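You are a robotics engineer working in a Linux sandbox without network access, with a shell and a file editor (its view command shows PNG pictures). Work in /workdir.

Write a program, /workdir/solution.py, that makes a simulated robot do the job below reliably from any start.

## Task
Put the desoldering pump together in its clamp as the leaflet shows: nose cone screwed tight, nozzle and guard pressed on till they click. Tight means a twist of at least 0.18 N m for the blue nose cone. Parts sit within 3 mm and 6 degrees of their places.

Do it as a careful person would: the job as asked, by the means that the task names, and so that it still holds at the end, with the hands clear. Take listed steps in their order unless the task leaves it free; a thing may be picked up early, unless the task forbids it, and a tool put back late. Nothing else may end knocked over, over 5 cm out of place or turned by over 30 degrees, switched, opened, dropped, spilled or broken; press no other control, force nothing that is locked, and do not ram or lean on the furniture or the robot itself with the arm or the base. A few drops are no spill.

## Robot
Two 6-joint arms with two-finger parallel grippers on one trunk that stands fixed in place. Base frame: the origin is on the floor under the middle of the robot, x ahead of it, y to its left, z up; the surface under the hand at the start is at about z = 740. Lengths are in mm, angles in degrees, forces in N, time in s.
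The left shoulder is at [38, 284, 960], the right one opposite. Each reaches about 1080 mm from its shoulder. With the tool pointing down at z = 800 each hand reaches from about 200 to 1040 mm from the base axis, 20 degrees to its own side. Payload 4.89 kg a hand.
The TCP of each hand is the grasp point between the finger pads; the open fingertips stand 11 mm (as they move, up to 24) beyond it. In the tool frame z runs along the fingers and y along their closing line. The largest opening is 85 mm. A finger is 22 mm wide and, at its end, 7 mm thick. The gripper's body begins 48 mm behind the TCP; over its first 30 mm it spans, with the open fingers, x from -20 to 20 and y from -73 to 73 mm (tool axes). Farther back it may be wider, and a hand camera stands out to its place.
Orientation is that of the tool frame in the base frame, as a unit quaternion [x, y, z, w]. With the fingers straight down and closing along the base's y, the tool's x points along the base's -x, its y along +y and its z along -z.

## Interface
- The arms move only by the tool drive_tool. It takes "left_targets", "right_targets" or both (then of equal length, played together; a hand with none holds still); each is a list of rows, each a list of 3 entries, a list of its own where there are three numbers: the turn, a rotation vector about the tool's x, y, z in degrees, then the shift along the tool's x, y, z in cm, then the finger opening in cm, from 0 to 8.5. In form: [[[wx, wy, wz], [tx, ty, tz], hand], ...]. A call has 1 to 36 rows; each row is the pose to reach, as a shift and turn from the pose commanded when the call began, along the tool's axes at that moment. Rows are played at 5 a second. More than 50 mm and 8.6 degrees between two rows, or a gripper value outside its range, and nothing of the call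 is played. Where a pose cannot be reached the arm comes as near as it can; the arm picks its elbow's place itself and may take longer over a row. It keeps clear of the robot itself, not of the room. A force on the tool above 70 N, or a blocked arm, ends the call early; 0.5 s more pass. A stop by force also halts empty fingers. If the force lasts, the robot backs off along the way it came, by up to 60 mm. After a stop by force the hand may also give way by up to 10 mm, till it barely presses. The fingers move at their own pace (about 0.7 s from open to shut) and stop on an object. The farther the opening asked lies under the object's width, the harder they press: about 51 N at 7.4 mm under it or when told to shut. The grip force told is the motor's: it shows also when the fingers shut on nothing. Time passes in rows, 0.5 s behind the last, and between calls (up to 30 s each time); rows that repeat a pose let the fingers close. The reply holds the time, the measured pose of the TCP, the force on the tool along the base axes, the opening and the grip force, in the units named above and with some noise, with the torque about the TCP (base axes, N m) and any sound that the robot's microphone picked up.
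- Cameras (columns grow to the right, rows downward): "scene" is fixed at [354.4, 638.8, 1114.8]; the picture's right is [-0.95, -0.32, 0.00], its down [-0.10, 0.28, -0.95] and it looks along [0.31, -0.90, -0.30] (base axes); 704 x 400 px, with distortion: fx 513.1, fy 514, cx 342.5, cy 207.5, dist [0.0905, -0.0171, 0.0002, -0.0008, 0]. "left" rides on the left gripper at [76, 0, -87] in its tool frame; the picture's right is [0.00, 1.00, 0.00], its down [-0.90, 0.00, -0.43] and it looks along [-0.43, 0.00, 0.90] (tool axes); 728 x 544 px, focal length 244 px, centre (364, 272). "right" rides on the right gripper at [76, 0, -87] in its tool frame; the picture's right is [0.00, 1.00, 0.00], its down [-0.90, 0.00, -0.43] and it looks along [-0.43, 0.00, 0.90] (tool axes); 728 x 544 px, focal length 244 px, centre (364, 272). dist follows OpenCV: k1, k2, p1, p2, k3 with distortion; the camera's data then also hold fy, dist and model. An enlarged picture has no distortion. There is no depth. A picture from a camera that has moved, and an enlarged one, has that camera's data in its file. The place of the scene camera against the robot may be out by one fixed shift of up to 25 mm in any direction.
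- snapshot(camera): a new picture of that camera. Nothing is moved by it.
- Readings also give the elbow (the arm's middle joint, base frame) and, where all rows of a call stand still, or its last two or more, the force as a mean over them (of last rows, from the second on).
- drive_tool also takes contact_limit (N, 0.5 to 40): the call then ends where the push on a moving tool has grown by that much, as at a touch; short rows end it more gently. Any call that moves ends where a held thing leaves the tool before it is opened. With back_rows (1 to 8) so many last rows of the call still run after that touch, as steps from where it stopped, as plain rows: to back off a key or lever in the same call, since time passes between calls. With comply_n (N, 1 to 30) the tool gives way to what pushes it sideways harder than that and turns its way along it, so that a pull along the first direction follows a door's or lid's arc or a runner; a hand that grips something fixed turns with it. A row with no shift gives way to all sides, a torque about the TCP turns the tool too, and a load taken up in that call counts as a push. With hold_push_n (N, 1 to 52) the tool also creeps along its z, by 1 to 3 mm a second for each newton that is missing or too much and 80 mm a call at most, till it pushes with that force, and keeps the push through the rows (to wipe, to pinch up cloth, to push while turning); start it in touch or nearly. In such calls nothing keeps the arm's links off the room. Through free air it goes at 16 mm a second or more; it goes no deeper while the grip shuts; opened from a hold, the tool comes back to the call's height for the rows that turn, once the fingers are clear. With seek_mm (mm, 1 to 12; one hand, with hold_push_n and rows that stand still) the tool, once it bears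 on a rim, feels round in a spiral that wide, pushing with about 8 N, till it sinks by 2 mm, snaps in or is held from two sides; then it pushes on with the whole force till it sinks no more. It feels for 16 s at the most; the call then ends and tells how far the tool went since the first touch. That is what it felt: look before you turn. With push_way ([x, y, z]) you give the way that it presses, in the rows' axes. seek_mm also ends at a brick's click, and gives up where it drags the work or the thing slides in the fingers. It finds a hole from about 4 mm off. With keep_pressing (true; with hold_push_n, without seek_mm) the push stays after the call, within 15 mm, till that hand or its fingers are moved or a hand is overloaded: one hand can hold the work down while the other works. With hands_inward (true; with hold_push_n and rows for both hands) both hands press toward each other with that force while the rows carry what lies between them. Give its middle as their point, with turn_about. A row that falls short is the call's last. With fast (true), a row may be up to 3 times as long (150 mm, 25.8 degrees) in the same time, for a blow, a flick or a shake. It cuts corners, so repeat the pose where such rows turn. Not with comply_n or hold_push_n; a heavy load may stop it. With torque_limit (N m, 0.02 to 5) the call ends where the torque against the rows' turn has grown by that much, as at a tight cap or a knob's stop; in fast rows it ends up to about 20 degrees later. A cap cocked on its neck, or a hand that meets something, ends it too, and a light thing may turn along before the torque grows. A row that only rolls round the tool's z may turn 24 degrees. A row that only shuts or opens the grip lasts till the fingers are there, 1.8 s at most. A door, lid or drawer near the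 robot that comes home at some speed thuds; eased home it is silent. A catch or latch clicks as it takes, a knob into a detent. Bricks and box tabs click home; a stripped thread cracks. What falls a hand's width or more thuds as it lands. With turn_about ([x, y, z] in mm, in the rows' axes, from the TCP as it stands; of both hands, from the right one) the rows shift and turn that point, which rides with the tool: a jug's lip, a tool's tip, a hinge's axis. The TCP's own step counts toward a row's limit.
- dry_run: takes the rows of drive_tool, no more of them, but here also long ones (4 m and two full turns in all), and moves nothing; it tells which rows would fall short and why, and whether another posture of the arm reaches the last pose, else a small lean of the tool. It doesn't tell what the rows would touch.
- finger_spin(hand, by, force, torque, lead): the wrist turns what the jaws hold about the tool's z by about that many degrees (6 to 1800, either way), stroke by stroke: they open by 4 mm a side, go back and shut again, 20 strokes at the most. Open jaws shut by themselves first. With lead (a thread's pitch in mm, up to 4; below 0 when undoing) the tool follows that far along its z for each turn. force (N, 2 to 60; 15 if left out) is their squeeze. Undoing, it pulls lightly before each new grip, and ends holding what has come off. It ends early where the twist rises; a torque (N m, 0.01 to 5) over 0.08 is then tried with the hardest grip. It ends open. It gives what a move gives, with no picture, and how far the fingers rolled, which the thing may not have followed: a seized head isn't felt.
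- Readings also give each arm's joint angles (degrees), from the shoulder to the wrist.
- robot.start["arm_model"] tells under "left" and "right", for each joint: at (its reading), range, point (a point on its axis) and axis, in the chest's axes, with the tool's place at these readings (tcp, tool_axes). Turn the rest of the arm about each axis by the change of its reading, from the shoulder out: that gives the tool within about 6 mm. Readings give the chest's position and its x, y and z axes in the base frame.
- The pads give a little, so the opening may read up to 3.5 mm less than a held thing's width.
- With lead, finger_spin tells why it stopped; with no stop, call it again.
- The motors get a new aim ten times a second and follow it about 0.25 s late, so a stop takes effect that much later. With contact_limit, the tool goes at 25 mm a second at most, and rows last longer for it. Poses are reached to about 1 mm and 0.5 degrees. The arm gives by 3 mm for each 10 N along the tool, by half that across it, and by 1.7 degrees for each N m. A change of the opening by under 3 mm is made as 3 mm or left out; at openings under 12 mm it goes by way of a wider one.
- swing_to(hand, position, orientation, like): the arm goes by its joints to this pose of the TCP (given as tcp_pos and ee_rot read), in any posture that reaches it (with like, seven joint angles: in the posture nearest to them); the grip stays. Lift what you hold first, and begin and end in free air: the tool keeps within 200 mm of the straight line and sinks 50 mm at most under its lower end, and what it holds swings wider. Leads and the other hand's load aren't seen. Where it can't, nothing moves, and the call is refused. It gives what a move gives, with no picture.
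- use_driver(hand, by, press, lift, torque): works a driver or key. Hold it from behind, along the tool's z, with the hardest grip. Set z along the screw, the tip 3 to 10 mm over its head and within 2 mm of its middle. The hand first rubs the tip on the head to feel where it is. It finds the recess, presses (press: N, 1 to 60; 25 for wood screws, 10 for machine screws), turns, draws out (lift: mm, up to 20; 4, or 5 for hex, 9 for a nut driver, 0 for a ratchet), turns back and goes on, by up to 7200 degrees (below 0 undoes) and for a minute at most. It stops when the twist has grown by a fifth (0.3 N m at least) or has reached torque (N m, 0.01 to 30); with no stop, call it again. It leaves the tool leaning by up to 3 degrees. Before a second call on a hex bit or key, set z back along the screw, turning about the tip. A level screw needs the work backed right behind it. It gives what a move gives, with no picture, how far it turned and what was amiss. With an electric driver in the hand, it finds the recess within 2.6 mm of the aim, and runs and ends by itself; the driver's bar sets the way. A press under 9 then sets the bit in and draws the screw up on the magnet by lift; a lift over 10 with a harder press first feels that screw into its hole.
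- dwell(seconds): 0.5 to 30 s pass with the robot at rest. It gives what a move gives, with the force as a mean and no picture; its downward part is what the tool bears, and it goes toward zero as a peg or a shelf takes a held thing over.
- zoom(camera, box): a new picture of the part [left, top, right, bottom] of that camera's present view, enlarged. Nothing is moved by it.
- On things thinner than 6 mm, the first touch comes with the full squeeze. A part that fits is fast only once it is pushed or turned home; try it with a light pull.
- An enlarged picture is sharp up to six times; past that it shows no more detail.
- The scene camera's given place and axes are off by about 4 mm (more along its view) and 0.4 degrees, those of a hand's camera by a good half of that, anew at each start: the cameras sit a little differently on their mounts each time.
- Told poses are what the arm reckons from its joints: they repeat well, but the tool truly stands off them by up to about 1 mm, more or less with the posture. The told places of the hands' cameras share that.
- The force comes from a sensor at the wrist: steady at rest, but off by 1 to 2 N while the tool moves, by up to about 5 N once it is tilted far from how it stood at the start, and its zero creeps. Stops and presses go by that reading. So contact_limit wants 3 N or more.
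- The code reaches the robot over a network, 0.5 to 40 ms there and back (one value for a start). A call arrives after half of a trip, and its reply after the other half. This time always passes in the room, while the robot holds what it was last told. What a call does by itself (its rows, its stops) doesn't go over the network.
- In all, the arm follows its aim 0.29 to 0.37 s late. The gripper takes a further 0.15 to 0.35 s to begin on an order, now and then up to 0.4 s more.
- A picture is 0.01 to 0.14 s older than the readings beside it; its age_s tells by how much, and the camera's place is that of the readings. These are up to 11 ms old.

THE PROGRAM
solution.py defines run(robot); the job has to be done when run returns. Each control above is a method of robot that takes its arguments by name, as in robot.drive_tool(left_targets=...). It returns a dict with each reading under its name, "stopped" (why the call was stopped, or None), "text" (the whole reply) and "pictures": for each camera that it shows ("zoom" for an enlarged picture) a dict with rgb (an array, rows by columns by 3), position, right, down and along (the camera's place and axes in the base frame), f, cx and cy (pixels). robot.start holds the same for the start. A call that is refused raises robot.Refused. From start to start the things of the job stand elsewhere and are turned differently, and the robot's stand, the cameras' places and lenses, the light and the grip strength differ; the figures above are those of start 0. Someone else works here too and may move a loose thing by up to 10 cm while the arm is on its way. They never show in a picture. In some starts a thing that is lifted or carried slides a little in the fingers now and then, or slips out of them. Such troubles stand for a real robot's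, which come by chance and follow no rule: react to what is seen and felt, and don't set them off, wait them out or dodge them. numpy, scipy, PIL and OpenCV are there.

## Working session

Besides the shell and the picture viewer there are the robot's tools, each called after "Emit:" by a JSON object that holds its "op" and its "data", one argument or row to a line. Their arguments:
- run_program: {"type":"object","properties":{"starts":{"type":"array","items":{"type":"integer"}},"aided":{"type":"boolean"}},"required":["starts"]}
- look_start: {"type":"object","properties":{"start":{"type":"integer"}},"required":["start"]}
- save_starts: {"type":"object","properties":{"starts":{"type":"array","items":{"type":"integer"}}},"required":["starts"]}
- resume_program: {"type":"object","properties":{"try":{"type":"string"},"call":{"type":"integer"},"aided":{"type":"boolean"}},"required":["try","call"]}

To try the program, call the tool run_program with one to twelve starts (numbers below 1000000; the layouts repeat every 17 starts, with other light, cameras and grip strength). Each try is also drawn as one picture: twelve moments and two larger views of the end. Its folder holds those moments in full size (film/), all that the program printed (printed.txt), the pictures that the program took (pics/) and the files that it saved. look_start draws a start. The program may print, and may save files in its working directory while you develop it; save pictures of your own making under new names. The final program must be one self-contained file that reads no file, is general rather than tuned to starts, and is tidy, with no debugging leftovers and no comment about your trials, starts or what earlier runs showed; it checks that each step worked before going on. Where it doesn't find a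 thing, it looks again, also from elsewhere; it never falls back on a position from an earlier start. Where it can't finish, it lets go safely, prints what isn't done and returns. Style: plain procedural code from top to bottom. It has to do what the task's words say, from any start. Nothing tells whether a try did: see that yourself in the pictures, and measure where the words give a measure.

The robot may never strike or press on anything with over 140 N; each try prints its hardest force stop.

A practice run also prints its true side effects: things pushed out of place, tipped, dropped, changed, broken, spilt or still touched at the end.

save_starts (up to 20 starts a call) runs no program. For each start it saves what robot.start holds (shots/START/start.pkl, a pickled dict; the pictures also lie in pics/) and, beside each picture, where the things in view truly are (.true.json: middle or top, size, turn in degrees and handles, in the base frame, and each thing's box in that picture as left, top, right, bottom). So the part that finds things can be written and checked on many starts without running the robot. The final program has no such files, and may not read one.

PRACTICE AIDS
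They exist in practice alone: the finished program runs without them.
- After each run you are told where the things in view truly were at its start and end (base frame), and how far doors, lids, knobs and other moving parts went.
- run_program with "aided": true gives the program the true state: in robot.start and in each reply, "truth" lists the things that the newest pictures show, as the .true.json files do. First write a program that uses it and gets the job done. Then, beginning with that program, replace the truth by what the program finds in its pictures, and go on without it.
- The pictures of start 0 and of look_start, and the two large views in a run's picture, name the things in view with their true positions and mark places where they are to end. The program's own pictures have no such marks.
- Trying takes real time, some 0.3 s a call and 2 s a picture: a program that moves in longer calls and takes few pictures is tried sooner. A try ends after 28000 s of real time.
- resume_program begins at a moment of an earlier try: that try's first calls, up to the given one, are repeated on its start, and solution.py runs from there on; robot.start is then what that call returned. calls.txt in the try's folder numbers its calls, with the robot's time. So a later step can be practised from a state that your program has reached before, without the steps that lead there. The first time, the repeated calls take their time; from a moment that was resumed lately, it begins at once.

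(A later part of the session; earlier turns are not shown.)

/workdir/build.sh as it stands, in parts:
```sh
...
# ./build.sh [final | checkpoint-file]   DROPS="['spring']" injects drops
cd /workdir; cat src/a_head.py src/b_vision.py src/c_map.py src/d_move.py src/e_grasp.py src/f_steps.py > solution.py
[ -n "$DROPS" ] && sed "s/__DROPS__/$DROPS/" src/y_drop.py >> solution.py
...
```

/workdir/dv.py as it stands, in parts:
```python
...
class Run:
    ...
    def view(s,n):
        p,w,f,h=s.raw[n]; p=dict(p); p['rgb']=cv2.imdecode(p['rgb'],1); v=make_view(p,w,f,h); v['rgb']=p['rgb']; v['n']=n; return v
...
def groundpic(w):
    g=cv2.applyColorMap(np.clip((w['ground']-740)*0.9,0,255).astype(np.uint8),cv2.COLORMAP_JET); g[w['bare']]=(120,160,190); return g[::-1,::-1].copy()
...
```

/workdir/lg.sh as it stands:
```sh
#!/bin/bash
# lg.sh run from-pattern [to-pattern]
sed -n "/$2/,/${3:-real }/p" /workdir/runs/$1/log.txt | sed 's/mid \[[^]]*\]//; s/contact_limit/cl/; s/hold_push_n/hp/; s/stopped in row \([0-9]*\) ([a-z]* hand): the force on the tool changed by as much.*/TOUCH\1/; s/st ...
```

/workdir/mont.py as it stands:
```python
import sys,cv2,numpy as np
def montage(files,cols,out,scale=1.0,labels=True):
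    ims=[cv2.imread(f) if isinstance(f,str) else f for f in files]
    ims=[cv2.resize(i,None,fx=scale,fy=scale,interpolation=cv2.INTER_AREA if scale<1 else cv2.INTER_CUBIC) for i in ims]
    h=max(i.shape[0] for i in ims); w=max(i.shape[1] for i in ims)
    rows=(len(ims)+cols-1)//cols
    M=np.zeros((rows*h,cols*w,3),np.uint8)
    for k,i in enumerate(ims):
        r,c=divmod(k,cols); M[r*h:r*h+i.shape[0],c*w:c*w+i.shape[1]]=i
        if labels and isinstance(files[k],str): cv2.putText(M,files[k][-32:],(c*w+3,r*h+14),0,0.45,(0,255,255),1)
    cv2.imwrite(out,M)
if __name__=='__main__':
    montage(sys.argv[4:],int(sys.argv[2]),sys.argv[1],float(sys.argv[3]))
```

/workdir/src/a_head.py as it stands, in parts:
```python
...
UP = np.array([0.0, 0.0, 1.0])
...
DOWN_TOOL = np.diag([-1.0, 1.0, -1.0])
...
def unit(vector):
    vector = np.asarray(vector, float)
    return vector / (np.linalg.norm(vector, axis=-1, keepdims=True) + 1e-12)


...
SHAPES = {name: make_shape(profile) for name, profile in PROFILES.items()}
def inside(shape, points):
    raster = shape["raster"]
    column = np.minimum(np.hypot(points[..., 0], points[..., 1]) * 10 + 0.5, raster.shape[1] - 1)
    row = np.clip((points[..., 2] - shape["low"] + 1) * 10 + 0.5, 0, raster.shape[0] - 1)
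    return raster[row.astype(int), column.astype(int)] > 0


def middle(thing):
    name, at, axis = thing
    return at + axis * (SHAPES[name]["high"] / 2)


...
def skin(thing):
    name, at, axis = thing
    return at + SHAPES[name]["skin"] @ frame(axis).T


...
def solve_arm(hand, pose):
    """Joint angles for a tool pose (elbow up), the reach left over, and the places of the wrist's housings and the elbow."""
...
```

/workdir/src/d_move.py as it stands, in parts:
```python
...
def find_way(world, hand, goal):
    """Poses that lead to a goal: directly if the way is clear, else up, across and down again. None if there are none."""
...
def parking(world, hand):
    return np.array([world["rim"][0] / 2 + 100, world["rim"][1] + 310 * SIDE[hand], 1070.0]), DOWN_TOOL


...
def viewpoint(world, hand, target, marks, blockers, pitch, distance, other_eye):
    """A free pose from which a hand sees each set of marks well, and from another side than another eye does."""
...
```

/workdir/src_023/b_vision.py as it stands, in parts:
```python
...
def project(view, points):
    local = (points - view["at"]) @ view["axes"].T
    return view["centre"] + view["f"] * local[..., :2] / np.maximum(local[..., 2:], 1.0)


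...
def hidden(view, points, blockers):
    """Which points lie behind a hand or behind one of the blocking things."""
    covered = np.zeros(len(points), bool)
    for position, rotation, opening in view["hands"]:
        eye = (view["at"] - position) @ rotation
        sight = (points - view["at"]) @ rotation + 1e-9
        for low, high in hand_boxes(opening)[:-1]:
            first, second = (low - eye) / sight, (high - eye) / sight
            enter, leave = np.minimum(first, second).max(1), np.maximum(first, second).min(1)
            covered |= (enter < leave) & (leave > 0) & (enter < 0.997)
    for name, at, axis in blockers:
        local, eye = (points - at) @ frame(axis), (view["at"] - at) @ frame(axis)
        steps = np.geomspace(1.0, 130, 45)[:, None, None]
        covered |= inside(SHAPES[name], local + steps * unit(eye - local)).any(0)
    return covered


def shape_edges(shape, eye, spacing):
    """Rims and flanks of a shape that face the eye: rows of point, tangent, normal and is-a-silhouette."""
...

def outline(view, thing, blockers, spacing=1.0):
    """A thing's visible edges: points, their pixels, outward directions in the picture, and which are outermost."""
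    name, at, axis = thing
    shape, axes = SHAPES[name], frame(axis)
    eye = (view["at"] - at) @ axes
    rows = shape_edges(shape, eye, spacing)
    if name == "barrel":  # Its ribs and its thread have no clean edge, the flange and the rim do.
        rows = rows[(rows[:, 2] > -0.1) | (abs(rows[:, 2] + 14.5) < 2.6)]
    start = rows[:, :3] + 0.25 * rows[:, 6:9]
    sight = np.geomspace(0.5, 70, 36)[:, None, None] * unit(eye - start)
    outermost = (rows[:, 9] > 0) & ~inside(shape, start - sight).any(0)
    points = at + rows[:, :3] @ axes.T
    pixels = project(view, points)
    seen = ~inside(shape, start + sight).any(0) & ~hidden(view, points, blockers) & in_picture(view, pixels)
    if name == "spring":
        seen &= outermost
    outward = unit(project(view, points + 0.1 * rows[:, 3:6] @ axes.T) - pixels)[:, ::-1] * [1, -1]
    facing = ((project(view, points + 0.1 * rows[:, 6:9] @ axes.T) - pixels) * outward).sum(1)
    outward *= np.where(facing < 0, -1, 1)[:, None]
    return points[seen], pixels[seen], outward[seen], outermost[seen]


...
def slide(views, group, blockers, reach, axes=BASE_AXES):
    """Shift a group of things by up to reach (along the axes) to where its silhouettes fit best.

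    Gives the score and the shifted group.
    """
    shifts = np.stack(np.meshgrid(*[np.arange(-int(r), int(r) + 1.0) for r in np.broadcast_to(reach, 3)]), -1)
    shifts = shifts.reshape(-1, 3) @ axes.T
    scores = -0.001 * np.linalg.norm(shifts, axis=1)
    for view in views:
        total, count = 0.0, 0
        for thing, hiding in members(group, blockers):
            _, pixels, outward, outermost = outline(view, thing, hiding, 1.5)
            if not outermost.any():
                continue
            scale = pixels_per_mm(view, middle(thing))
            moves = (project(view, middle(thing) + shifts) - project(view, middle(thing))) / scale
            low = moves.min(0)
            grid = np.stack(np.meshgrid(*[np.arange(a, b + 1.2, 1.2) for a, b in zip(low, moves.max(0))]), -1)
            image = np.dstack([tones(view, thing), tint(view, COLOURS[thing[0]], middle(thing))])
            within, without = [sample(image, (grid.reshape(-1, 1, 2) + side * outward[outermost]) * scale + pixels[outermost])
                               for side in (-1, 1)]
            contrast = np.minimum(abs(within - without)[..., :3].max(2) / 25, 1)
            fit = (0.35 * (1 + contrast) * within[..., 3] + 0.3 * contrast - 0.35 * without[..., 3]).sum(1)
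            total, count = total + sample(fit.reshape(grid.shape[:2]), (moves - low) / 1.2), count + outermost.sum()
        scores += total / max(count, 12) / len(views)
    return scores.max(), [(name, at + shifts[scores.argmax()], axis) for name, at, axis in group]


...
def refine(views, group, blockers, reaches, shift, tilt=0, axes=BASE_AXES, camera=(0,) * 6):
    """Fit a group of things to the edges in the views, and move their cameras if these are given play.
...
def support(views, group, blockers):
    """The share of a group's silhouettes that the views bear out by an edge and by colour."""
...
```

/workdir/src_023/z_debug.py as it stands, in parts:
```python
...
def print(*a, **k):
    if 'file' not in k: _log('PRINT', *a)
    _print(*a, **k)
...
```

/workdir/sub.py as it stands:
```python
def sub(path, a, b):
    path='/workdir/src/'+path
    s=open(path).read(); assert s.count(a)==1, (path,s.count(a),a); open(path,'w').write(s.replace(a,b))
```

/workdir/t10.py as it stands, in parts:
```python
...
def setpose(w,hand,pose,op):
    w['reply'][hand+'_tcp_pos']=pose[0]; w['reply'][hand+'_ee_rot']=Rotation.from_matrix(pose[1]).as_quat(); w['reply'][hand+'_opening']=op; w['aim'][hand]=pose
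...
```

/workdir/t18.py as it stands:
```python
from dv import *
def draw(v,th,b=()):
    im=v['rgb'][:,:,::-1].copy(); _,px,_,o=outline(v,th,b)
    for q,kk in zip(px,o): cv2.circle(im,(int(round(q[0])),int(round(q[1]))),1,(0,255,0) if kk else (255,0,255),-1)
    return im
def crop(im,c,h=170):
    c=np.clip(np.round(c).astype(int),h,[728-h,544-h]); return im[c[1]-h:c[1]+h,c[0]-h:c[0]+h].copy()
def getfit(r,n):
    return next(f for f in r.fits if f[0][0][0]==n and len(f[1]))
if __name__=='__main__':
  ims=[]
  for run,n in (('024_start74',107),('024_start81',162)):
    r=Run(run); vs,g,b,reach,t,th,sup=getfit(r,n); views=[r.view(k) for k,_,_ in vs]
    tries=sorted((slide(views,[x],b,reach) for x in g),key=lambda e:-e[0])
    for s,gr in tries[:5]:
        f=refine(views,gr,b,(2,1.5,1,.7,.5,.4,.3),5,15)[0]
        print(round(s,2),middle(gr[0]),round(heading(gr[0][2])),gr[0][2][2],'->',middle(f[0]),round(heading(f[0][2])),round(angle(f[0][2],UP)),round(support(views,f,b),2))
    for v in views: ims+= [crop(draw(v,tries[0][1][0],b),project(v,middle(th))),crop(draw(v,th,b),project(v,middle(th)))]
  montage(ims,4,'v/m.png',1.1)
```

View /workdir/v/m.png

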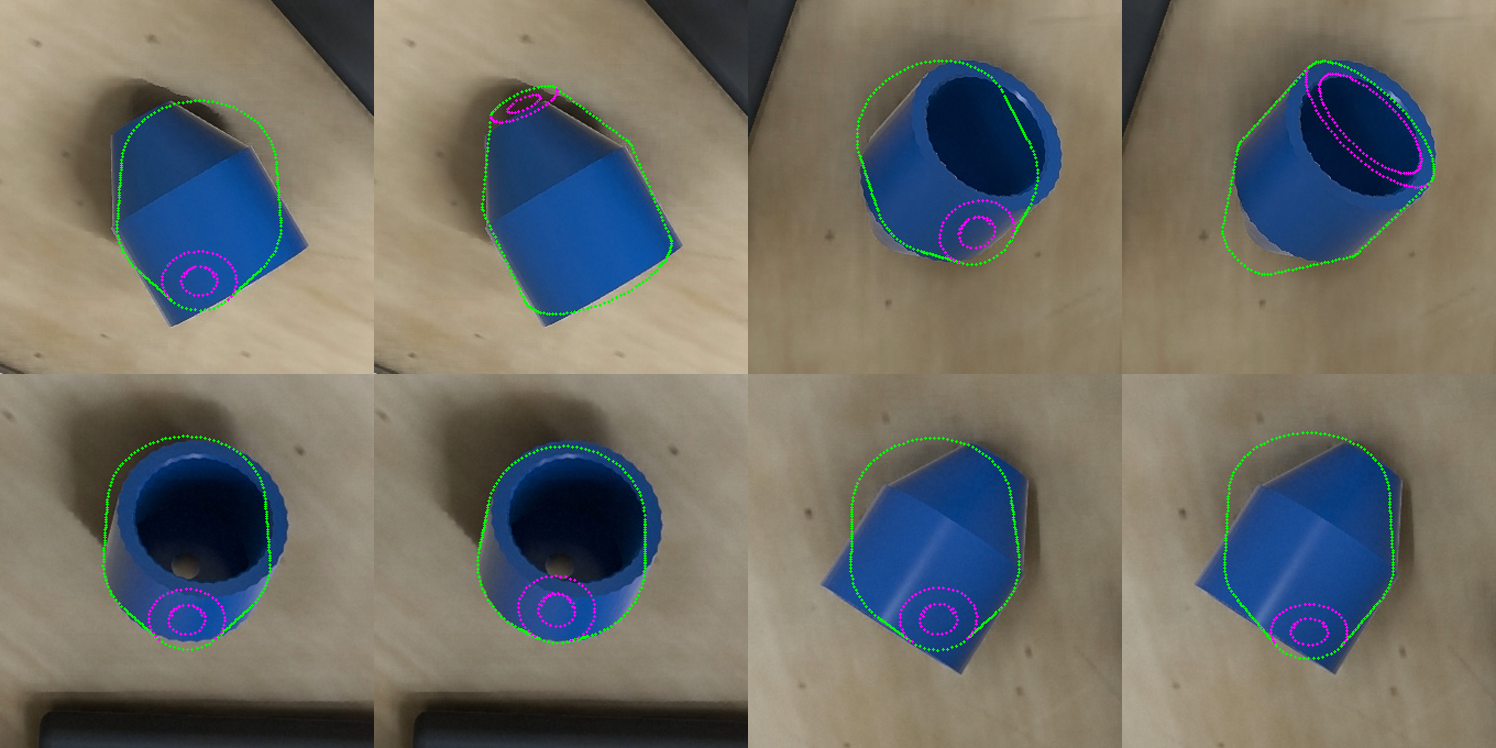

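```bash
cd /workdir && cat > t19.py <<'E'
from t10 import *
r=Run('024_start75'); w=r.world; w['reply']={}
setpose(w,'left',parking(w,'left'),85); setpose(w,'right',(np.array([440.,-165,1060]),DOWN_TOOL),85)
g=('nozzle',np.array([309.,-285,750]),UP)
p=viewpoint(w,'right',middle(g),[skin(g)],(),10,350,None); print(p[0],p[1].T,solve_arm('right',p))
print([ (q[0].round().tolist(), solve_arm('right',q)[0].round().tolist()) for q in find_way(w,'right',p)])
r=Run('024_start76'); v=r.view(93)
print('seal',v['light'][245:268:3,250:275:3].round(1)); print('foot',v['light'][220:320:12,205:240:5].round(1))
E
python3 t19.py; grep -n "dry_run" -r src_* runs/00*/printed.txt 2>/dev/null | head -5;  W=170 ./lg.sh 024_start68 "DROPPED spring" "STEP fit_part seal"| grep -v "survey\|inspect\|plan_grasp\|{} $" | cut -c1-150 | head -90
```

```text
[ 228.89 -365.11  977.46] [[-0.7  -0.7  -0.17]
 [-0.71  0.71  0.  ]
 [ 0.12  0.12 -0.98]] (array([ -61.09,  -76.22,  142.22,   63.21,   80.4 , -106.32]), np.float64(550.6729744571177), array([[ 199.17, -394.83, 1215.78],
       [ 150.89, -307.39, 1220.66],
       [  33.59, -372.18, 1220.66],
       [-139.55,  -58.68, 1061.26]]))
[([432.0, -198.0, 1069.0], [13.0, -10.0, 110.0, 100.0, 89.0, 10.0]), ([421.0, -228.0, 1076.0], [8.0, -14.0, 112.0, 98.0, 89.0, 3.0]), ([407.0, -256.0, 1082.0], [4.0, -18.0, 114.0, 95.0, 88.0, -4.0]), ([392.0, -280.0, 1085.0], [-0.0, -22.0, 116.0, 93.0, 88.0, -11.0]), ([376.0, -301.0, 1087.0], [-5.0, -26.0, 118.0, 91.0, 87.0, -17.0]), ([358.0, -319.0, 1087.0], [-9.0, -30.0, 119.0, 89.0, 87.0, -24.0]), ([341.0, -333.0, 1086.0], [-13.0, -33.0, 121.0, 87.0, 86.0, -31.0]), ([324.0, -345.0, 1082.0], [-18.0, -37.0, 123.0, 85.0, 86.0, -38.0]), ([307.0, -354.0, 1078.0], [-22.0, -41.0, 125.0, 83.0, 85.0, -45.0]), ([291.0, -360.0, 1071.0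], [-26.0, -45.0, 127.0, 80.0, 85.0, -52.0]), ([277.0, -364.0, 1064.0], [-31.0, -49.0, 129.0, 78.0, 84.0, -58.0]), ([264.0, -367.0, 1055.0], [-35.0, -53.0, 131.0, 76.0, 84.0, -65.0]), ([253.0, -368.0, 1044.0], [-39.0, -57.0, 133.0, 74.0, 83.0, -72.0]), ([245.0, -368.0, 1033.0], [-44.0, -61.0, 135.0, 72.0, 83.0, -79.0]), ([238.0, -367.0, 1020.0], [-48.0, -65.0, 137.0, 70.0, 82.0, -86.0]), ([233.0, -366.0, 1007.0], [-52.0, -68.0, 138.0, 68.0, 81.0, -93.0]), ([230.0, -365.0, 993.0], [-57.0, -72.0, 140.0, 65.0, 81.0, -99.0]), ([229.0, -365.0, 977.0], [-61.0, -76.0, 142.0, 63.0, 80.0, -106.0]), ([229.0, -365.0, 977.0], [-61.0, -76.0, 142.0, 63.0, 80.0, -106.0])]
seal [[-1.1 -1.5 -1.7 -1.7 -1.7 -1.7 -1.6 -0.9 -0.4]
 [-1.7 -1.7 -1.7 -1.7 -1.7 -1.7 -1.7 -1.7 -0.8]
 [-1.8 -1.7 -1.5 -1.4 -1.5 -1.7 -1.7 -1.7 -1.4]
 [-1.8 -1.8 -1.6 -1.2 -1.3 -1.4 -1.7 -1.7 -1.7]
 [-1.8 -1.9 -1.7 -1.2 -1.3 -1.4 -1.7 -1.7 -1.7]
 [-1.9 -1.8 -1.9 -1.3 -1.3 -1.4 -1.7 -1.7 -1.7]
 [-1.8 -1.8 -1.5 -1.8 -1.7 -1.7 -1.7 -1.7 -1.5]
 [-1.6 -1.8 -1.7 -1.7 -1.8 -1.7 -1.7 -1.7 -0.9]]
foot [[-1.3 -1.3 -1.3 -1.3 -1.3 -1.3 -1.3]
 [-1.4 -1.4 -1.4 -1.4 -1.3 -1.3 -1.3]
 [-1.4 -1.5 -1.4 -1.4 -1.4 -1.4 -1.3]
 [-1.5 -1.5 -1.5 -1.4 -1.5 -1.4 -1.4]
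 [-1.6 -1.5 -1.5 -1.5 -1.5 -1.4 -1.4]
 [-1.6 -1.6 -1.5 -1.4 -1.4 -1.4 -1.4]
 [-1.6 -1.5 -1.5 -1.5 -1.5 -1.5 -1.5]
 [-1.6 -1.6 -1.5 -1.5 -1.5 -1.5 -1.4]
 [-1.6 -1.5 -1.5 -1.5 -1.4 -1.5 -1.4]]
 167.9 DROPPED spring from [662.4 80.8 877.6]
 169.5 PRINT spring: injected drop
 188.9 fit [37, 38] <spring [665.7 169.1 750. ] tilt 0.0 hd 0> sup 0.00 moved [0. 0. 0.]
 199.9 fit [39, 40] <spring [694.1 7.7 763.1] tilt 93.3 hd 113> sup 0.63 moved 
 199.9 pick_up spring
 209.5 fit [41] <spring [699.3 -4.2 768.7] tilt 97.0 hd 113> sup 0.71 moved [ 5.3 -11.9 3. ]
 216.9 drive l 13 [702.8, -1.6, 788.5] off [-0.5 0.4 0.1] F [-1.0, 0.0, 1.4] Tz 0.04 op 29.1 0.1 {'cl': 6} 
 220.6 drive l 6 [703.3, -1.7, 795.4] off [ 0.3 0.1 -0.1] F [-0.9, -0.2, 1.4] Tz -0.01 op 20.8 16.9 {'cl': 7} 
 222.4 set_on left spring
 231.8 watch [42, 43] rim [633.6 -40.6 887. ] moved [0.2 1. 0. ] sup 0.72
 231.8 fit [42, 43] <spring [633.4 -41. 909.8] tilt 4.5 hd -39> sup 0.57 moved [-0.2 1.3 4.7]
 231.8 fit [42, 43] <spring [633.1 -40.6 905.1] tilt 4.5 hd -39> sup 0.46 moved [-0.4 1.8 -0. ]
 234.0 watch [44, 45] rim [633.5 -40.9 887. ] moved [-0.2 -0.3 0. ] sup 0.59
 234.0 fit [44, 45] <spring [636.8 -42. 897.6] tilt 1.8 hd 154> sup 0.50 moved [ 3.4 -1.4 -0.2]
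 234.0 fit [44, 45] <spring [636.8 -42. 897.7] tilt 1.8 hd 154> sup 0.50 moved [ 3.4 -1.3 -0.1]
 235.4 drive l 4 [613.8, -28.4, 984.6] off [ 0.8 -0.1 4.8] F [-2.5, 4.6, -2.3] Tz -0.38 op 15.2 0.1 {} stopped in row 1 (left hand): the held thing le
 239.2 drive l 16 [612.8, -28.3, 967.7] off [-0.2 -0.1 -0.1] F [-2.7, 5.7, -2.6] Tz -0.49 op 18.3 0.1 {'cl': 4} 
 245.7 drive l 29 [612.9, -28.3, 901.1] off [-0.1 -0.1 2.3] F [-2.8, 5.6, -2.0] Tz -0.45 op 18.3 0.1 {'cl': 4} TOUCH29
 245.7 PRINT spring: the spring slipped out of the fingers
 257.2 look_at_seat left spring
 267.5 watch [48, 49] rim [633.2 -41.8 887. ] moved [-0.3 -0.9 0. ] sup 0.80
 267.5 fit [48, 49] <spring [632. -42. 839.5] tilt 1.0 hd -106> sup 0.14 moved 
 267.5 fit [48, 49] <spring [639.7 -51.1 892.6] tilt 15.5 hd 136> sup 0.25 moved 
 267.5 PRINT spring: the spring is not on the barrel
 286.1 fit [52, 53] <spring [665.7 169.1 750. ] tilt 0.0 hd 0> sup 0.00 moved [0. 0. 0.]
 299.7 fit [54, 55] <spring [ 738.4 -211.5 751.3] tilt 90.7 hd 120> sup 0.59 moved 
 299.7 pick_up spring
 304.4 fit [56] <spring [ 738.5 -211.3 748.1] tilt 86.5 hd 119> sup 0.34 moved [ 0.1 0.1 -3.4]
 310.7 fit [57] <spring [ 736.7 -213.2 755.7] tilt 93.1 hd 118> sup 0.47 moved [-1.7 -1.8 5.3]
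 317.2 fit [58] <spring [ 738.5 -209.8 754. ] tilt 91.4 hd 119> sup 0.39 moved [ 1.7 3.4 -1.4]
 320.9 drive r 13 [740.2, -214.0, 793.1] off [ 1.2 -3.1 23.1] F [-0.5, 0.2, 0.8] Tz 0.02 op 35.3 0.3 {'cl': 6} TOUCH6
 322.4 PRINT spring: the fingers did not get hold of the spring
 339.4 fit [61, 62] <spring [665.7 169.1 750. ] tilt 0.0 hd 0> sup 0.00 moved [0. 0. 0.]
 352.9 fit [63, 64] <spring [ 738. -211.4 751.6] tilt 91.0 hd 119> sup 0.62 moved 
 352.9 pick_up spring
 357.4 fit [65] <spring [ 738.8 -210.5 750.8] tilt 89.5 hd 119> sup 0.35 moved [ 0.8 0.8 -1.2]
 361.4 drive r 13 [741.5, -215.1, 787.8] off [ 1.8 -3. 20.1] F [0.4, -1.2, 0.9] Tz 0.0 op 35.3 0.1 {'cl': 6} TOUCH7
 362.8 PRINT spring: the fingers did not get hold of the spring
 379.9 fit [68, 69] <spring [665.7 169.1 750. ] tilt 0.0 hd 0> sup 0.00 moved [0. 0. 0.]
 393.4 fit [70, 71] <spring [ 738.1 -211.3 751.3] tilt 90.8 hd 120> sup 0.67 moved 
 393.4 pick_up spring
 398.1 fit [72] <spring [ 739.2 -210.1 753. ] tilt 92.3 hd 120> sup 0.41 moved [1.1 1.2 1.2]
 403.0 drive r 13 [739.1, -211.4, 771.9] off [-0.6 -0.5 0.4] F [-1.0, -0.4, 3.6] Tz 0.04 op 36.0 0.1 {'cl': 6} 
 407.0 drive r 6 [739.1, -211.2, 778.3] off [-0.3 -0. -0.5] F [-0.2, -0.3, 0.1] Tz 0.0 op 22.0 16.3 {'cl': 7} 
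 408.9 set_on right spring
 418.5 watch [73, 74] rim [633.1 -41.7 887. ] moved [-0.1 0.1 0. ] sup 0.87
 418.5 fit [73, 74] <spring [636.5 -39.8 905. ] tilt 0.8 hd -139> sup 0.53 moved [ 3.6 2.7 -0.2]
 418.5 fit [73, 74] <spring [636.3 -39.6 905.2] tilt 1.1 hd -143> sup 0.53 moved [ 3.4 2.9 -0. ]
 424.0 drive r 12 [616.3, -54.2, 974.8] off [-0.1 -0.2 0.6] F [2.8, -2.6, -1.1] Tz 0.57 op 22.0 16.9 {'cl': 4} 
 430.4 drive r 29 [616.2, -53.7, 905.0] off [-0.2 0.2 -0.2] F [2.5, -3.0, -0.6] Tz 0.59 op 22.0 16.9 {'cl': 4} 
 434.1 look_at_seat right spring
 444.6 watch [76, 77] rim [633.3 -41.3 887. ] moved [0.3 0.3 0. ] sup 0.80
 444.6 fit [76, 77] <spring [633.1 -41.2 806. ] tilt 0.5 hd -39> sup 0.06 moved 
 444.6 STEP fit_part piston after call 204
 450.6 pick_up piston
 458.0 fit [80] <piston [650.8 102.9 752. ] tilt 0.0 hd -174> sup 0.89 moved [ 0.2 -0.1 -0. ]
 463.5 drive l 13 [650.7, 102.8, 808.2] off [-0.1 -0.1 -0.1] F [-0.4, -0.1, 0.3] Tz 0.0 op 23.9 0.0 {'cl': 6} 
 467.0 drive l 6 [650.4, 102.6, 815.2] off [-0.3 -0.3 -0. ] F [-0.8, 0.0, 0.2] Tz 0.0 op 9.9 29.3 {'cl': 7} 
 468.8 set_on left piston
 471.6 DROPPED piston from [650. 102.8 863.5]
 473.2 PRINT piston: injected drop
 493.3 fit [83, 84] <piston [631.8 90.2 757.2] tilt 76.7 hd 172> sup 0.77 moved 
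 505.6 fit [85, 86] <gasket [576.4 82.5 749.1] tilt 0.1 hd -146> sup 0.90 moved [ 2. 1. -0.9]
 505.6 pick_up piston
 516.0 fit [87] <piston [631.7 90. 757.8] tilt 77.1 hd 172> sup 0.88 moved [-0.1 -0.2 0.2]
 516.0 fit [87] <wide socket [650.8 103.3 750. ] tilt 0.0 hd 127> sup 0.71 moved [-1.4 2.9 -0. ]
 521.0 drive l 13 [589.5, 95.9, 787.0] off [0.4 0. 0.1] F [-1.1, 0.5, 1.2] Tz 0.01 op 24.5 0.0 {'cl': 6} 
 525.0 drive l 6 [589.2, 95.9, 793.3] off [-0.1 -0. -0.7] F [-0.8, -0.3, 0.6] Tz -0.03 op 9.9 29.9 {'cl': 7} 
 526.8 set_on left piston
 537.5 watch [88, 89] rim [635.1 -39. 887. ] moved [1.8 2.3 0. ] sup 0.50
 537.5 fit [88, 89] <piston [632.4 -41. 905.8] tilt 3.1 hd -37> sup 0.47 moved [-0.2 0.3 1.1]
 537.5 fit [88, 89] <piston [632.9 -41.3 905.2] tilt 0.2 hd 158> sup 0.43 moved [ 0.4 -0. 0.6]
 542.9 drive l 12 [618.9, -27.9, 926.4] off [-0.4 -0. -0.1] F [-3.1, 5.0, -2.3] Tz -0.36 op 9.9 29.7 {'cl': 4} 
 544.7 drive l 10 [619.0, -28.5, 917.5] off [-0.3 -0.6 12. ] F [-2.7, 5.0, -1.8] Tz -0.48 op 9.9 29.6 {'cl': 4} TOUCH7
 544.7 PRINT piston: the piston did not go in
 553.5 set_on left piston
 564.8 watch [92, 93] rim [635.4 -38.3 887. ] moved [ 0.3 0.7 -0. ] sup 0.56
 564.8 fit [92, 93] <piston [635.6 -38.5 905.5] tilt 1.2 hd 141> sup 0.47 moved [0.3 0.4 1.2]
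 564.8 fit [92, 93] <piston [635.3 -38.4 905.5] tilt 0.4 hd -27> sup 0.48 moved [0. 0.5 1.1]
 570.2 drive l 11 [619.6, -27.7, 925.4] off [ 0.2 -0.1 0.1] F [-2.8, 5.3, -2.5] Tz -0.44 op 9.9 29.5 {'cl': 4} 
 571.6 drive l 10 [619.4, -27.6, 921.3] off [ 0.1 0. 17. ] F [-2.9, 5.5, -1.6] Tz -0.43 op 9.9 30.3 {'cl': 4} TOUCH4
 571.6 PRINT piston: the piston did not go in
 580.6 set_on left piston
 591.8 watch [96, 97] rim [635.3 -38.3 887. ] moved [-0.1 0. 0. ] sup 0.59
 591.8 fit [96, 97] <piston [635.1 -39. 904.6] tilt 1.6 hd 138> sup 0.44 moved [-0.1 -1.4 -0.4]
 591.8 fit [96, 97] <piston [635. -38.4 904.6] tilt 0.3 hd 108> sup 0.38 moved [-0.2 -0.7 -0.4]
 597.2 drive l 12 [620.4, -27.2, 927.1] off [-0. -0.3 0.9] F [-3.7, 2.4, -1.9] Tz -0.41 op 9.9 30.0 {'cl': 4} 
 598.5 drive l 10 [620.3, -27.3, 921.9] off [-0.2 -0.5 16.7] F [-2.9, 4.4, -1.2] Tz -0.4 op 9.9 29.6 {'cl': 4} TOUCH4
 598.5 PRINT piston: the piston did not go in
 607.3 lay_down left
```

```bash
cd /workdir && grep -n "plan_grasp" runs/024_start68/log.txt | sed -n 5,14p | cut -c1-170; python3 dv.py 024_start68 3 0.75 58 65 72 88 89 92
```

```text
93: 299.7   plan_grasp grasp(right cost 4.1 fit True at [ 739.1 -212.7  768.8] lean 9 pitch 80 hold [-17.3   0.   94.6] open 30)
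95: 304.4   plan_grasp grasp(right cost 3.8 fit True at [ 693.7 -129.1  775. ] lean 7 pitch 80 hold [-18.9   0.   94.9] open 36)
97: 310.7   plan_grasp grasp(right cost 3.6 fit True at [ 737.1 -213.8  772.8] lean 7 pitch 80 hold [-17.3   0.   94.6] open 36)
99: 317.2   plan_grasp grasp(right cost 2.9 fit True at [ 739.  -210.9  770. ] lean 9 pitch 80 hold [-17.3   0.   94.6] open 36)
111: 352.9   plan_grasp grasp(right cost 3.7 fit True at [ 738.7 -212.5  769.3] lean 9 pitch 80 hold [-17.3   0.   94.6] open 36)
113: 357.4   plan_grasp grasp(right cost 3.0 fit True at [ 739.7 -212.1  767.7] lean 11 pitch 80 hold [-17.3   0.   94.6] open 36)
125: 393.4   plan_grasp grasp(right cost 3.7 fit True at [ 738.8 -212.5  769.1] lean 9 pitch 80 hold [-17.3   0.   94.6] open 36)
127: 398.1   plan_grasp grasp(right cost 2.8 fit True at [ 739.7 -210.9  771.5] lean 8 pitch 80 hold [-17.3   0.   94.6] open 36)
148: 450.6   plan_grasp grasp(left cost 1.5 fit True at [650.6 103.  808.3] lean 0 pitch 0 hold [ 0.   0.  56.3] open 24)
150: 458.0   plan_grasp grasp(left cost 0.7 fit True at [650.8 102.9 808.3] lean 0 pitch 0 hold [ 0.   0.  56.3] open 24)
```

View /workdir/v/m.png

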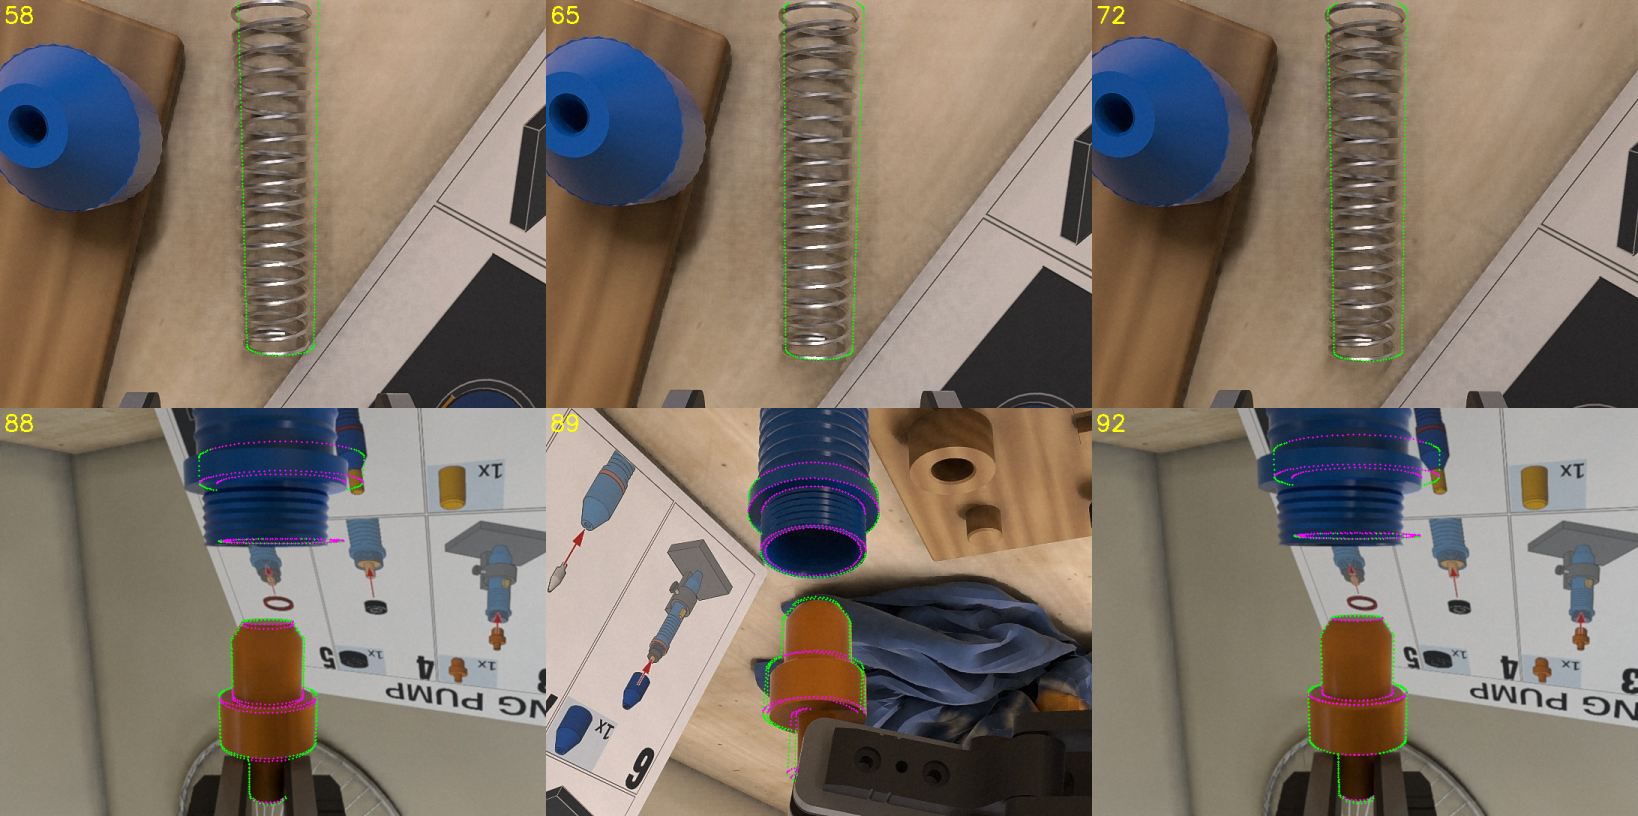

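```bash
cd /workdir && python3 - <<'E'
from sub import sub
sub('b_vision.py','''def outline(view, thing, blockers, spacing=1.0):''','''def outline(view, thing, blockers, rough=False):''')
sub('b_vision.py','''    rows = shape_edges(shape, eye, spacing)
    if name == "barrel":  # Its ribs and its thread have no clean edge, the flange and the rim do.
        rows = rows[(rows[:, 2] > -0.1) | (abs(rows[:, 2] + 14.5) < 2.6)]
''','''    rows = shape_edges(shape, eye, 1.5 if rough else 1.0)
    if name == "barrel":  # Its ribs and its thread have only a rough edge, the flange and the rim a clean one.
        rows = rows[rows[:, 2] > -40 if rough else (rows[:, 2] > -0.1) | (abs(rows[:, 2] + 14.5) < 2.6)]
''')
sub('b_vision.py','outline(view, thing, hiding, 1.5)','outline(view, thing, hiding, rough=True)')
sub('b_vision.py','''        steps = np.geomspace(1.0, 130, 45)[:, None, None]
        covered |= inside(SHAPES[name], local + steps * unit(eye - local)).any(0)
''','''        steps, distances = np.r_[np.geomspace(1.0, 55, 37), np.arange(61, 400, 6)], np.linalg.norm(local, axis=1)
        size = np.linalg.norm(SHAPES[name]["profile"], axis=1).max()
        steps = steps[(steps > distances.min(initial=400) - size) & (steps < distances.max(initial=0) + size)]
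        covered |= inside(SHAPES[name], local + steps[:, None, None] * unit(eye - local)).any(0)
''')
E
cat > t20.py <<'E'
# replay the barrel part of all watch calls
from dv import *
import re,glob,os
from multiprocessing import Pool
def one(d):
    r=Run(d); log=open('runs/%s/log.txt'%d).read(); out=[]
    for m in re.finditer(r'watch \[(\d+), (\d+)\] rim \[([^\]]*)\] moved \[([^\]]*)\] sup ([\d.]+)',log):
        a,b=int(m[1]),int(m[2]); rim=np.array(m[3].split(),float); mv=np.array(m[4].split(),float)
        fs=[f for f in r.fits if f[0][0][0]==a and not len(f[1])]
        things=[(f[5][0],f[5][1]-mv,f[5][2]) for f in fs]; part=fs[0][2][0]
        views=[r.view(a),r.view(b)]
        s,things=slide(views,things,[part],(10,10,1)); s0=things[0][1]
        things=refine(views,things,[part],(1.5,1,.7,.5),(3,3,1))[0]
        out.append((d,a,part[0],mv[:2],(things[0][1]-rim+mv)[:2],s0-rim+mv,s,float(m[5])))
    return out
if __name__=='__main__':
    ds=[os.path.basename(d) for p in sys.argv[1:] for d in sorted(glob.glob('runs/%s_*'%p))]
    res=[x for o in Pool(4).map(one,ds) for x in o]
    print(len(res),'min slide',sorted(round(x[6],2) for x in res)[:10])
    for x in res:
        if max(np.linalg.norm(x[3]),np.linalg.norm(x[4]))>1.5 or np.linalg.norm(x[3]-x[4])>0.6: print(*x[:6],'%.2f'%x[6],x[7])
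E
nproc; python3 t20.py 023 024; python3 - <<'E'
from dv import *
montage([cv2.resize(groundpic(Run('023_start%d'%s).world),(560,360))[40:280,50:510].copy() for s in (68,71,72,76,77,78,79,80,81,82,83,84)],4,'v/m.png',0.9)
E
```

```text
2
295 min slide [np.float64(0.52), np.float64(0.55), np.float64(0.56), np.float64(0.56), np.float64(0.56), np.float64(0.56), np.float64(0.57), np.float64(0.58), np.float64(0.59), np.float64(0.6)]
023_start77 45 piston [1.7 2.6] [1.63 2.5 ] [ 0.97  0.98 -1.  ] 0.55 0.52
023_start77 48 piston [-1.8 -2.7] [-1.76 -2.7 ] [-1.96 -3.    1.  ] 0.77 0.83
024_start68 88 piston [1.8 2.3] [1.79 2.22] [ 2.02  1.97 -1.  ] 0.58 0.5
024_start68 92 piston [0.3 0.7] [-0.35 -0.47] [-1.   -1.04 -1.  ] 0.56 0.56
024_start68 96 piston [-0.1  0. ] [-1.23 -2.  ] [-0.98 -2.   -1.  ] 0.57 0.59
024_start68 105 piston [-0.3 -0.8] [-0.83 -1.83] [-0.96 -2.05 -1.  ] 0.56 0.52
024_start68 108 piston [-1.7 -2.7] [-1.7  -2.68] [-1.99 -1.99  1.  ] 0.66 0.67
024_start77 60 piston [1.4 2.5] [1.4  2.53] [ 1.    1.04 -1.  ] 0.56 0.51
024_start77 63 piston [-1.6 -2.6] [-1.56 -2.57] [-1.96 -2.98  0.  ] 0.69 0.68
024_start77 114 nose cone [1.6 1.7] [1.6  1.69] [ 1.   -0.02 -1.  ] 0.67 0.71
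024_start77 119 nose cone [-0.5 -1.6] [-0.51 -1.62] [-1.01 -2.01  0.  ] 0.77 0.82
024_start79 55 piston [0.6 1.7] [0.64 1.75] [ 0.04  1.05 -0.  ] 0.62 0.63
024_start79 58 piston [-1.2 -1.3] [-1.16 -1.3 ] [-1.   -0.98  1.  ] 0.75 0.79
```

View /workdir/v/m.png

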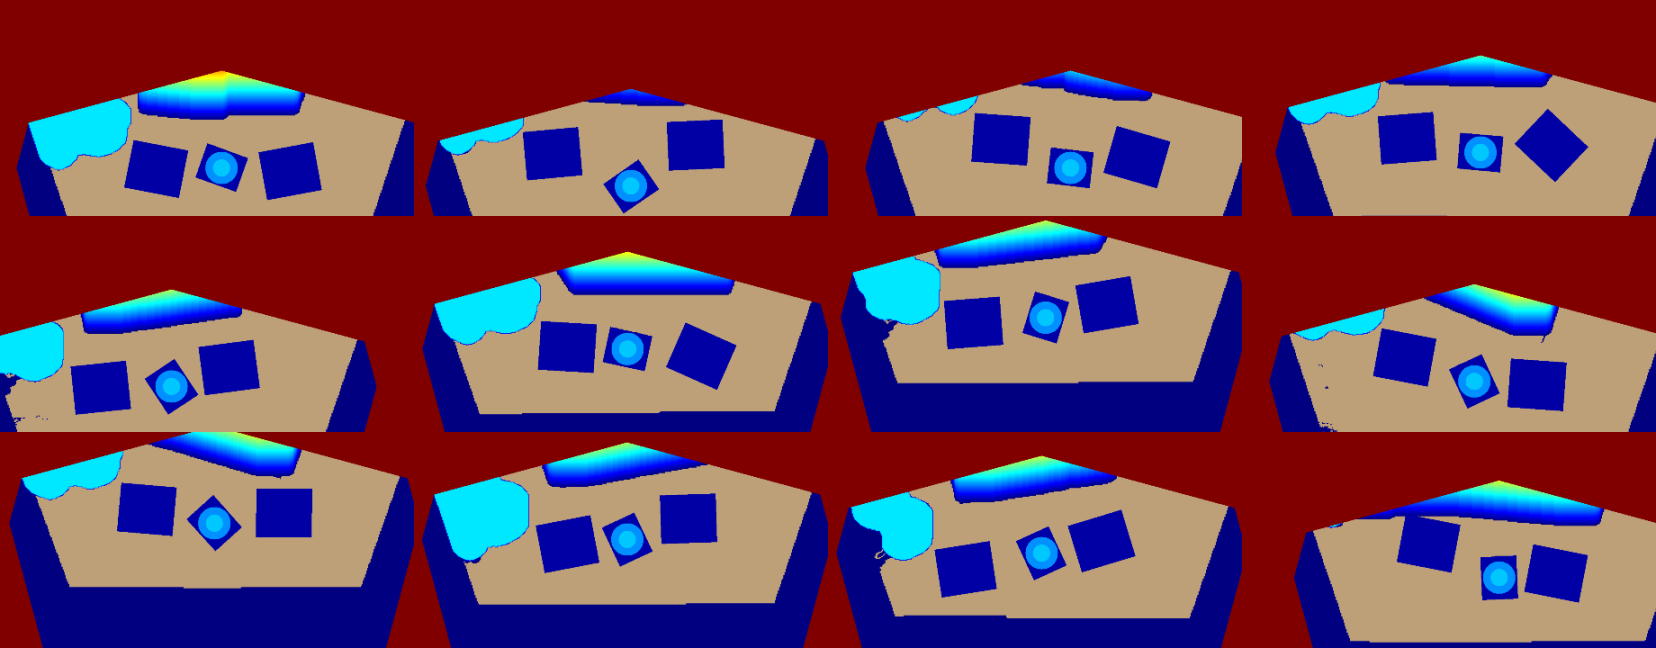

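```bash
cd /workdir && cat > t21.py <<'E'
from t18 import *
import re
ims=[]
for d,ns in (('023_start77',(45,)),('024_start68',(88,73,42)),('024_start77',(114,)),('024_start79',(55,)),('023_start82',(91,)),('023_start76',None)):
    r=Run(d); log=open('runs/%s/log.txt'%d).read(); print(d,r.world['fix'])
    for m in re.finditer(r'watch \[(\d+), (\d+)\] rim \[([^\]]*)\] moved \[([^\]]*)\] sup ([\d.]+)',log):
        a,b=int(m[1]),int(m[2]); rim=np.array(m[3].split(),float); mv=np.array(m[4].split(),float)
        if ns and a not in ns: continue
        fs=[f for f in r.fits if f[0][0][0]==a and not len(f[1])]
        things=[(f[5][0],f[5][1]-mv,f[5][2]) for f in fs]; part=fs[0][2][0]; line=''
        for v in (r.view(a),r.view(b)):
            s,t=slide([v],things,[part],(4,4,0),v['axes'].T); at=v['at'].copy()
            v['at']=v['at']+things[0][1]-t[0][1]
            refine([v],things,[part],(1,.7,.5,.4,.3),0,camera=(1.5,1.5,0,0,0,0))
            line+=' | %.2f cam %s world %s sup %.2f d %d'%(s,v['axes']@(v['at']-at),v['at']-at,support([v],things,[part]),np.linalg.norm(at-rim))
            if ns and len(ims)<8: ims.append(crop(draw(v,things[0],[part]),project(v,rim)))
        print(a,part[0],line)
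montage(ims,4,'v/m.png',1.1)
E
python3 t21.py
```

```text
023_start77 {'left': array([-0.49,  0.12,  0.15,  0.05,  0.04,  0.04]), 'right': array([-0.06, -2.57, -4.26, -0.12, -0.1 , -0.04])}
45 piston  | 0.45 cam [-0.3   0.75 -0.  ] world [-0.32 -0.16  0.72] sup 0.52 d 117 | 0.64 cam [ 0.12 -0.71 -0.  ] world [-0.27 -0.22 -0.64] sup 0.62 d 303
024_start68 {'left': array([ 0.91, -2.17, -2.91,  0.07, -0.1 , -0.02]), 'right': array([ 1.53,  2.55,  2.7 , -0.01, -0.08,  0.2 ])}
42 spring  | 0.76 cam [-0.15  0.29  0.  ] world [-0.15 -0.08  0.28] sup 0.63 d 127 | 0.65 cam [-0.31 -0.71 -0.  ] world [ 0.11 -0.43 -0.63] sup 0.69 d 306
73 spring  | 0.84 cam [ 0.21 -1.1  -0.  ] world [ 0.12  0.34 -1.06] sup 0.81 d 126 | 0.78 cam [ 0.2  -0.01 -0.  ] world [ 0.14  0.14 -0.01] sup 0.83 d 311
88 piston  | 0.52 cam [-1.56 -0.39 -0.  ] world [-0.83 -1.33 -0.38] sup 0.34 d 120 | 0.62 cam [ 0.41 -0.6   0.  ] world [-0.49 -0.03 -0.54] sup 0.62 d 296
024_start77 {'left': array([-0.37,  0.36, -0.44, -0.05,  0.09, -0.06]), 'right': array([ 0.22, -2.55, -3.93, -0.12, -0.04, -0.09])}
114 nose cone  | 0.68 cam [-0.41  0.78 -0.  ] world [-0.38 -0.25  0.75] sup 0.73 d 117 | 0.71 cam [ 0.54 -0.73 -0.  ] world [-0.63 -0.02 -0.65] sup 0.80 d 310
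024_start79 {'left': array([-1.07, -2.05, -4.02,  0.04, -0.02,  0.16]), 'right': array([ 0.08,  1.17, -1.89, -0.1 , -0.08,  0.1 ])}
55 piston  | 0.52 cam [ 0.31 -0.27  0.  ] world [ 0.18  0.26 -0.27] sup 0.55 d 129 | 0.66 cam [-0.32 -1.17 -0.  ] world [ 0.02 -0.62 -1.04] sup 0.63 d 301
023_start82 {'left': array([-0.3 , -0.59, -2.48, -0.03,  0.09, -0.08]), 'right': array([ 0.17,  0.5 , -2.11,  0.07, -0.02,  0.04])}
91 nozzle  | 0.85 cam [0.31 0.7  0.  ] world [-0.41  0.12  0.63] sup 0.80 d 108 | 0.79 cam [0.06 0.18 0.  ] world [ 0.06 -0.08  0.16] sup 0.74 d 319
023_start76 {'left': array([-1.47,  0.9 ,  2.53,  0.12, -0.12,  0.18]), 'right': array([ 0.08, -2.54, -2.67,  0.05,  0.11,  0.02])}
37 spring  | 0.79 cam [-0.13 -0.65  0.  ] world [-0.52  0.29 -0.28] sup 0.74 d 218 | 0.69 cam [-0.47 -0.2  -0.  ] world [ 0.47  0.03 -0.18] sup 0.72 d 310
40 spring  | 0.86 cam [ 0.32 -0.59 -0.  ] world [-0.19  0.59 -0.26] sup 0.80 d 173 | 0.66 cam [ 0.49  0.08 -0.  ] world [-0.49  0.04  0.07] sup 0.69 d 290
45 piston  | 0.44 cam [-0.24  3.12  0.  ] world [-0.76  0.39  3.01] sup 0.33 d 117 | 0.67 cam [-0.14 -0.32 -0.  ] world [ 0.05 -0.19 -0.29] sup 0.71 d 301
48 piston  | 0.81 cam [ 0.31 -0.41 -0.  ] world [-0.05  0.48 -0.18] sup 0.81 d 207 | 0.62 cam [ 0.2 -0.1 -0. ] world [-0.2   0.01 -0.09] sup 0.71 d 291
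53 seal  | 0.80 cam [-0.12 -0.22 -0.  ] world [-0.23  0.04 -0.09] sup 0.75 d 158 | 0.53 cam [-0.28 -0.41 -0.  ] world [ 0.31 -0.11 -0.37] sup 0.64 d 307
56 seal  | 0.84 cam [ 0.08 -0.39 -0.  ] world [-0.21  0.29 -0.17] sup 0.71 d 178 | 0.52 cam [ 0.   -0.03 -0.  ] world [-0.   -0.02 -0.03] sup 0.61 d 299
58 seal  | 0.70 cam [ 0.02 -0.36 -0.  ] world [-0.23  0.23 -0.16] sup 0.65 d 181 | 0.58 cam [-0.09 -0.15 -0.  ] world [ 0.09 -0.07 -0.14] sup 0.56 d 299
63 gasket  | 0.64 cam [ 0.12 -0.49 -0.  ] world [-0.25  0.39 -0.21] sup 0.52 d 157 | 0.63 cam [-0.16  0.04 -0.  ] world [0.15 0.06 0.03] sup 0.63 d 307
66 gasket  | 0.65 cam [-0.24 -0.03  0.  ] world [-0.18 -0.16 -0.01] sup 0.59 d 157 | 0.58 cam [-0.07  0.1  -0.  ] world [0.07 0.04 0.09] sup 0.55 d 291
71 nose cone  | 0.71 cam [-0.21  0.2  -0.  ] world [ 0.26 -0.09  0.09] sup 0.75 d 167 | 0.69 cam [-0.35  0.09  0.  ] world [-0.35  0.05  0.08] sup 0.73 d 303
74 nose cone  | 0.72 cam [-0.12 -0.19  0.  ] world [-0.09 -0.19 -0.08] sup 0.69 d 178 | 0.77 cam [-0.16  0.26 -0.  ] world [-0.18 -0.07  0.24] sup 0.80 d 303
76 nose cone  | 0.61 cam [0.1  0.11 0.  ] world [0.01 0.14 0.05] sup 0.64 d 162 | 0.66 cam [-0.27  0.06 -0.  ] world [-0.27  0.04  0.06] sup 0.71 d 294
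81 nozzle  | 0.70 cam [-0.22  0.08  0.  ] world [ 0.17 -0.15  0.04] sup 0.71 d 192 | 0.79 cam [-0.09  0.24 -0.  ] world [-0.11 -0.08  0.22] sup 0.72 d 314
84 nozzle  | 0.67 cam [-0.16  0.14  0.  ] world [ 0.19 -0.08  0.06] sup 0.74 d 208 | 0.77 cam [-0.12  0.1  -0.  ] world [-0.12 -0.01  0.09] sup 0.72 d 315
94 guard  | 0.68 cam [-0.36  0.02 -0.  ] world [ 0.19 -0.3   0.01] sup 0.72 d 211 | 0.75 cam [-0.16  0.44 -0.  ] world [-0.2  -0.15  0.39] sup 0.72 d 328
```

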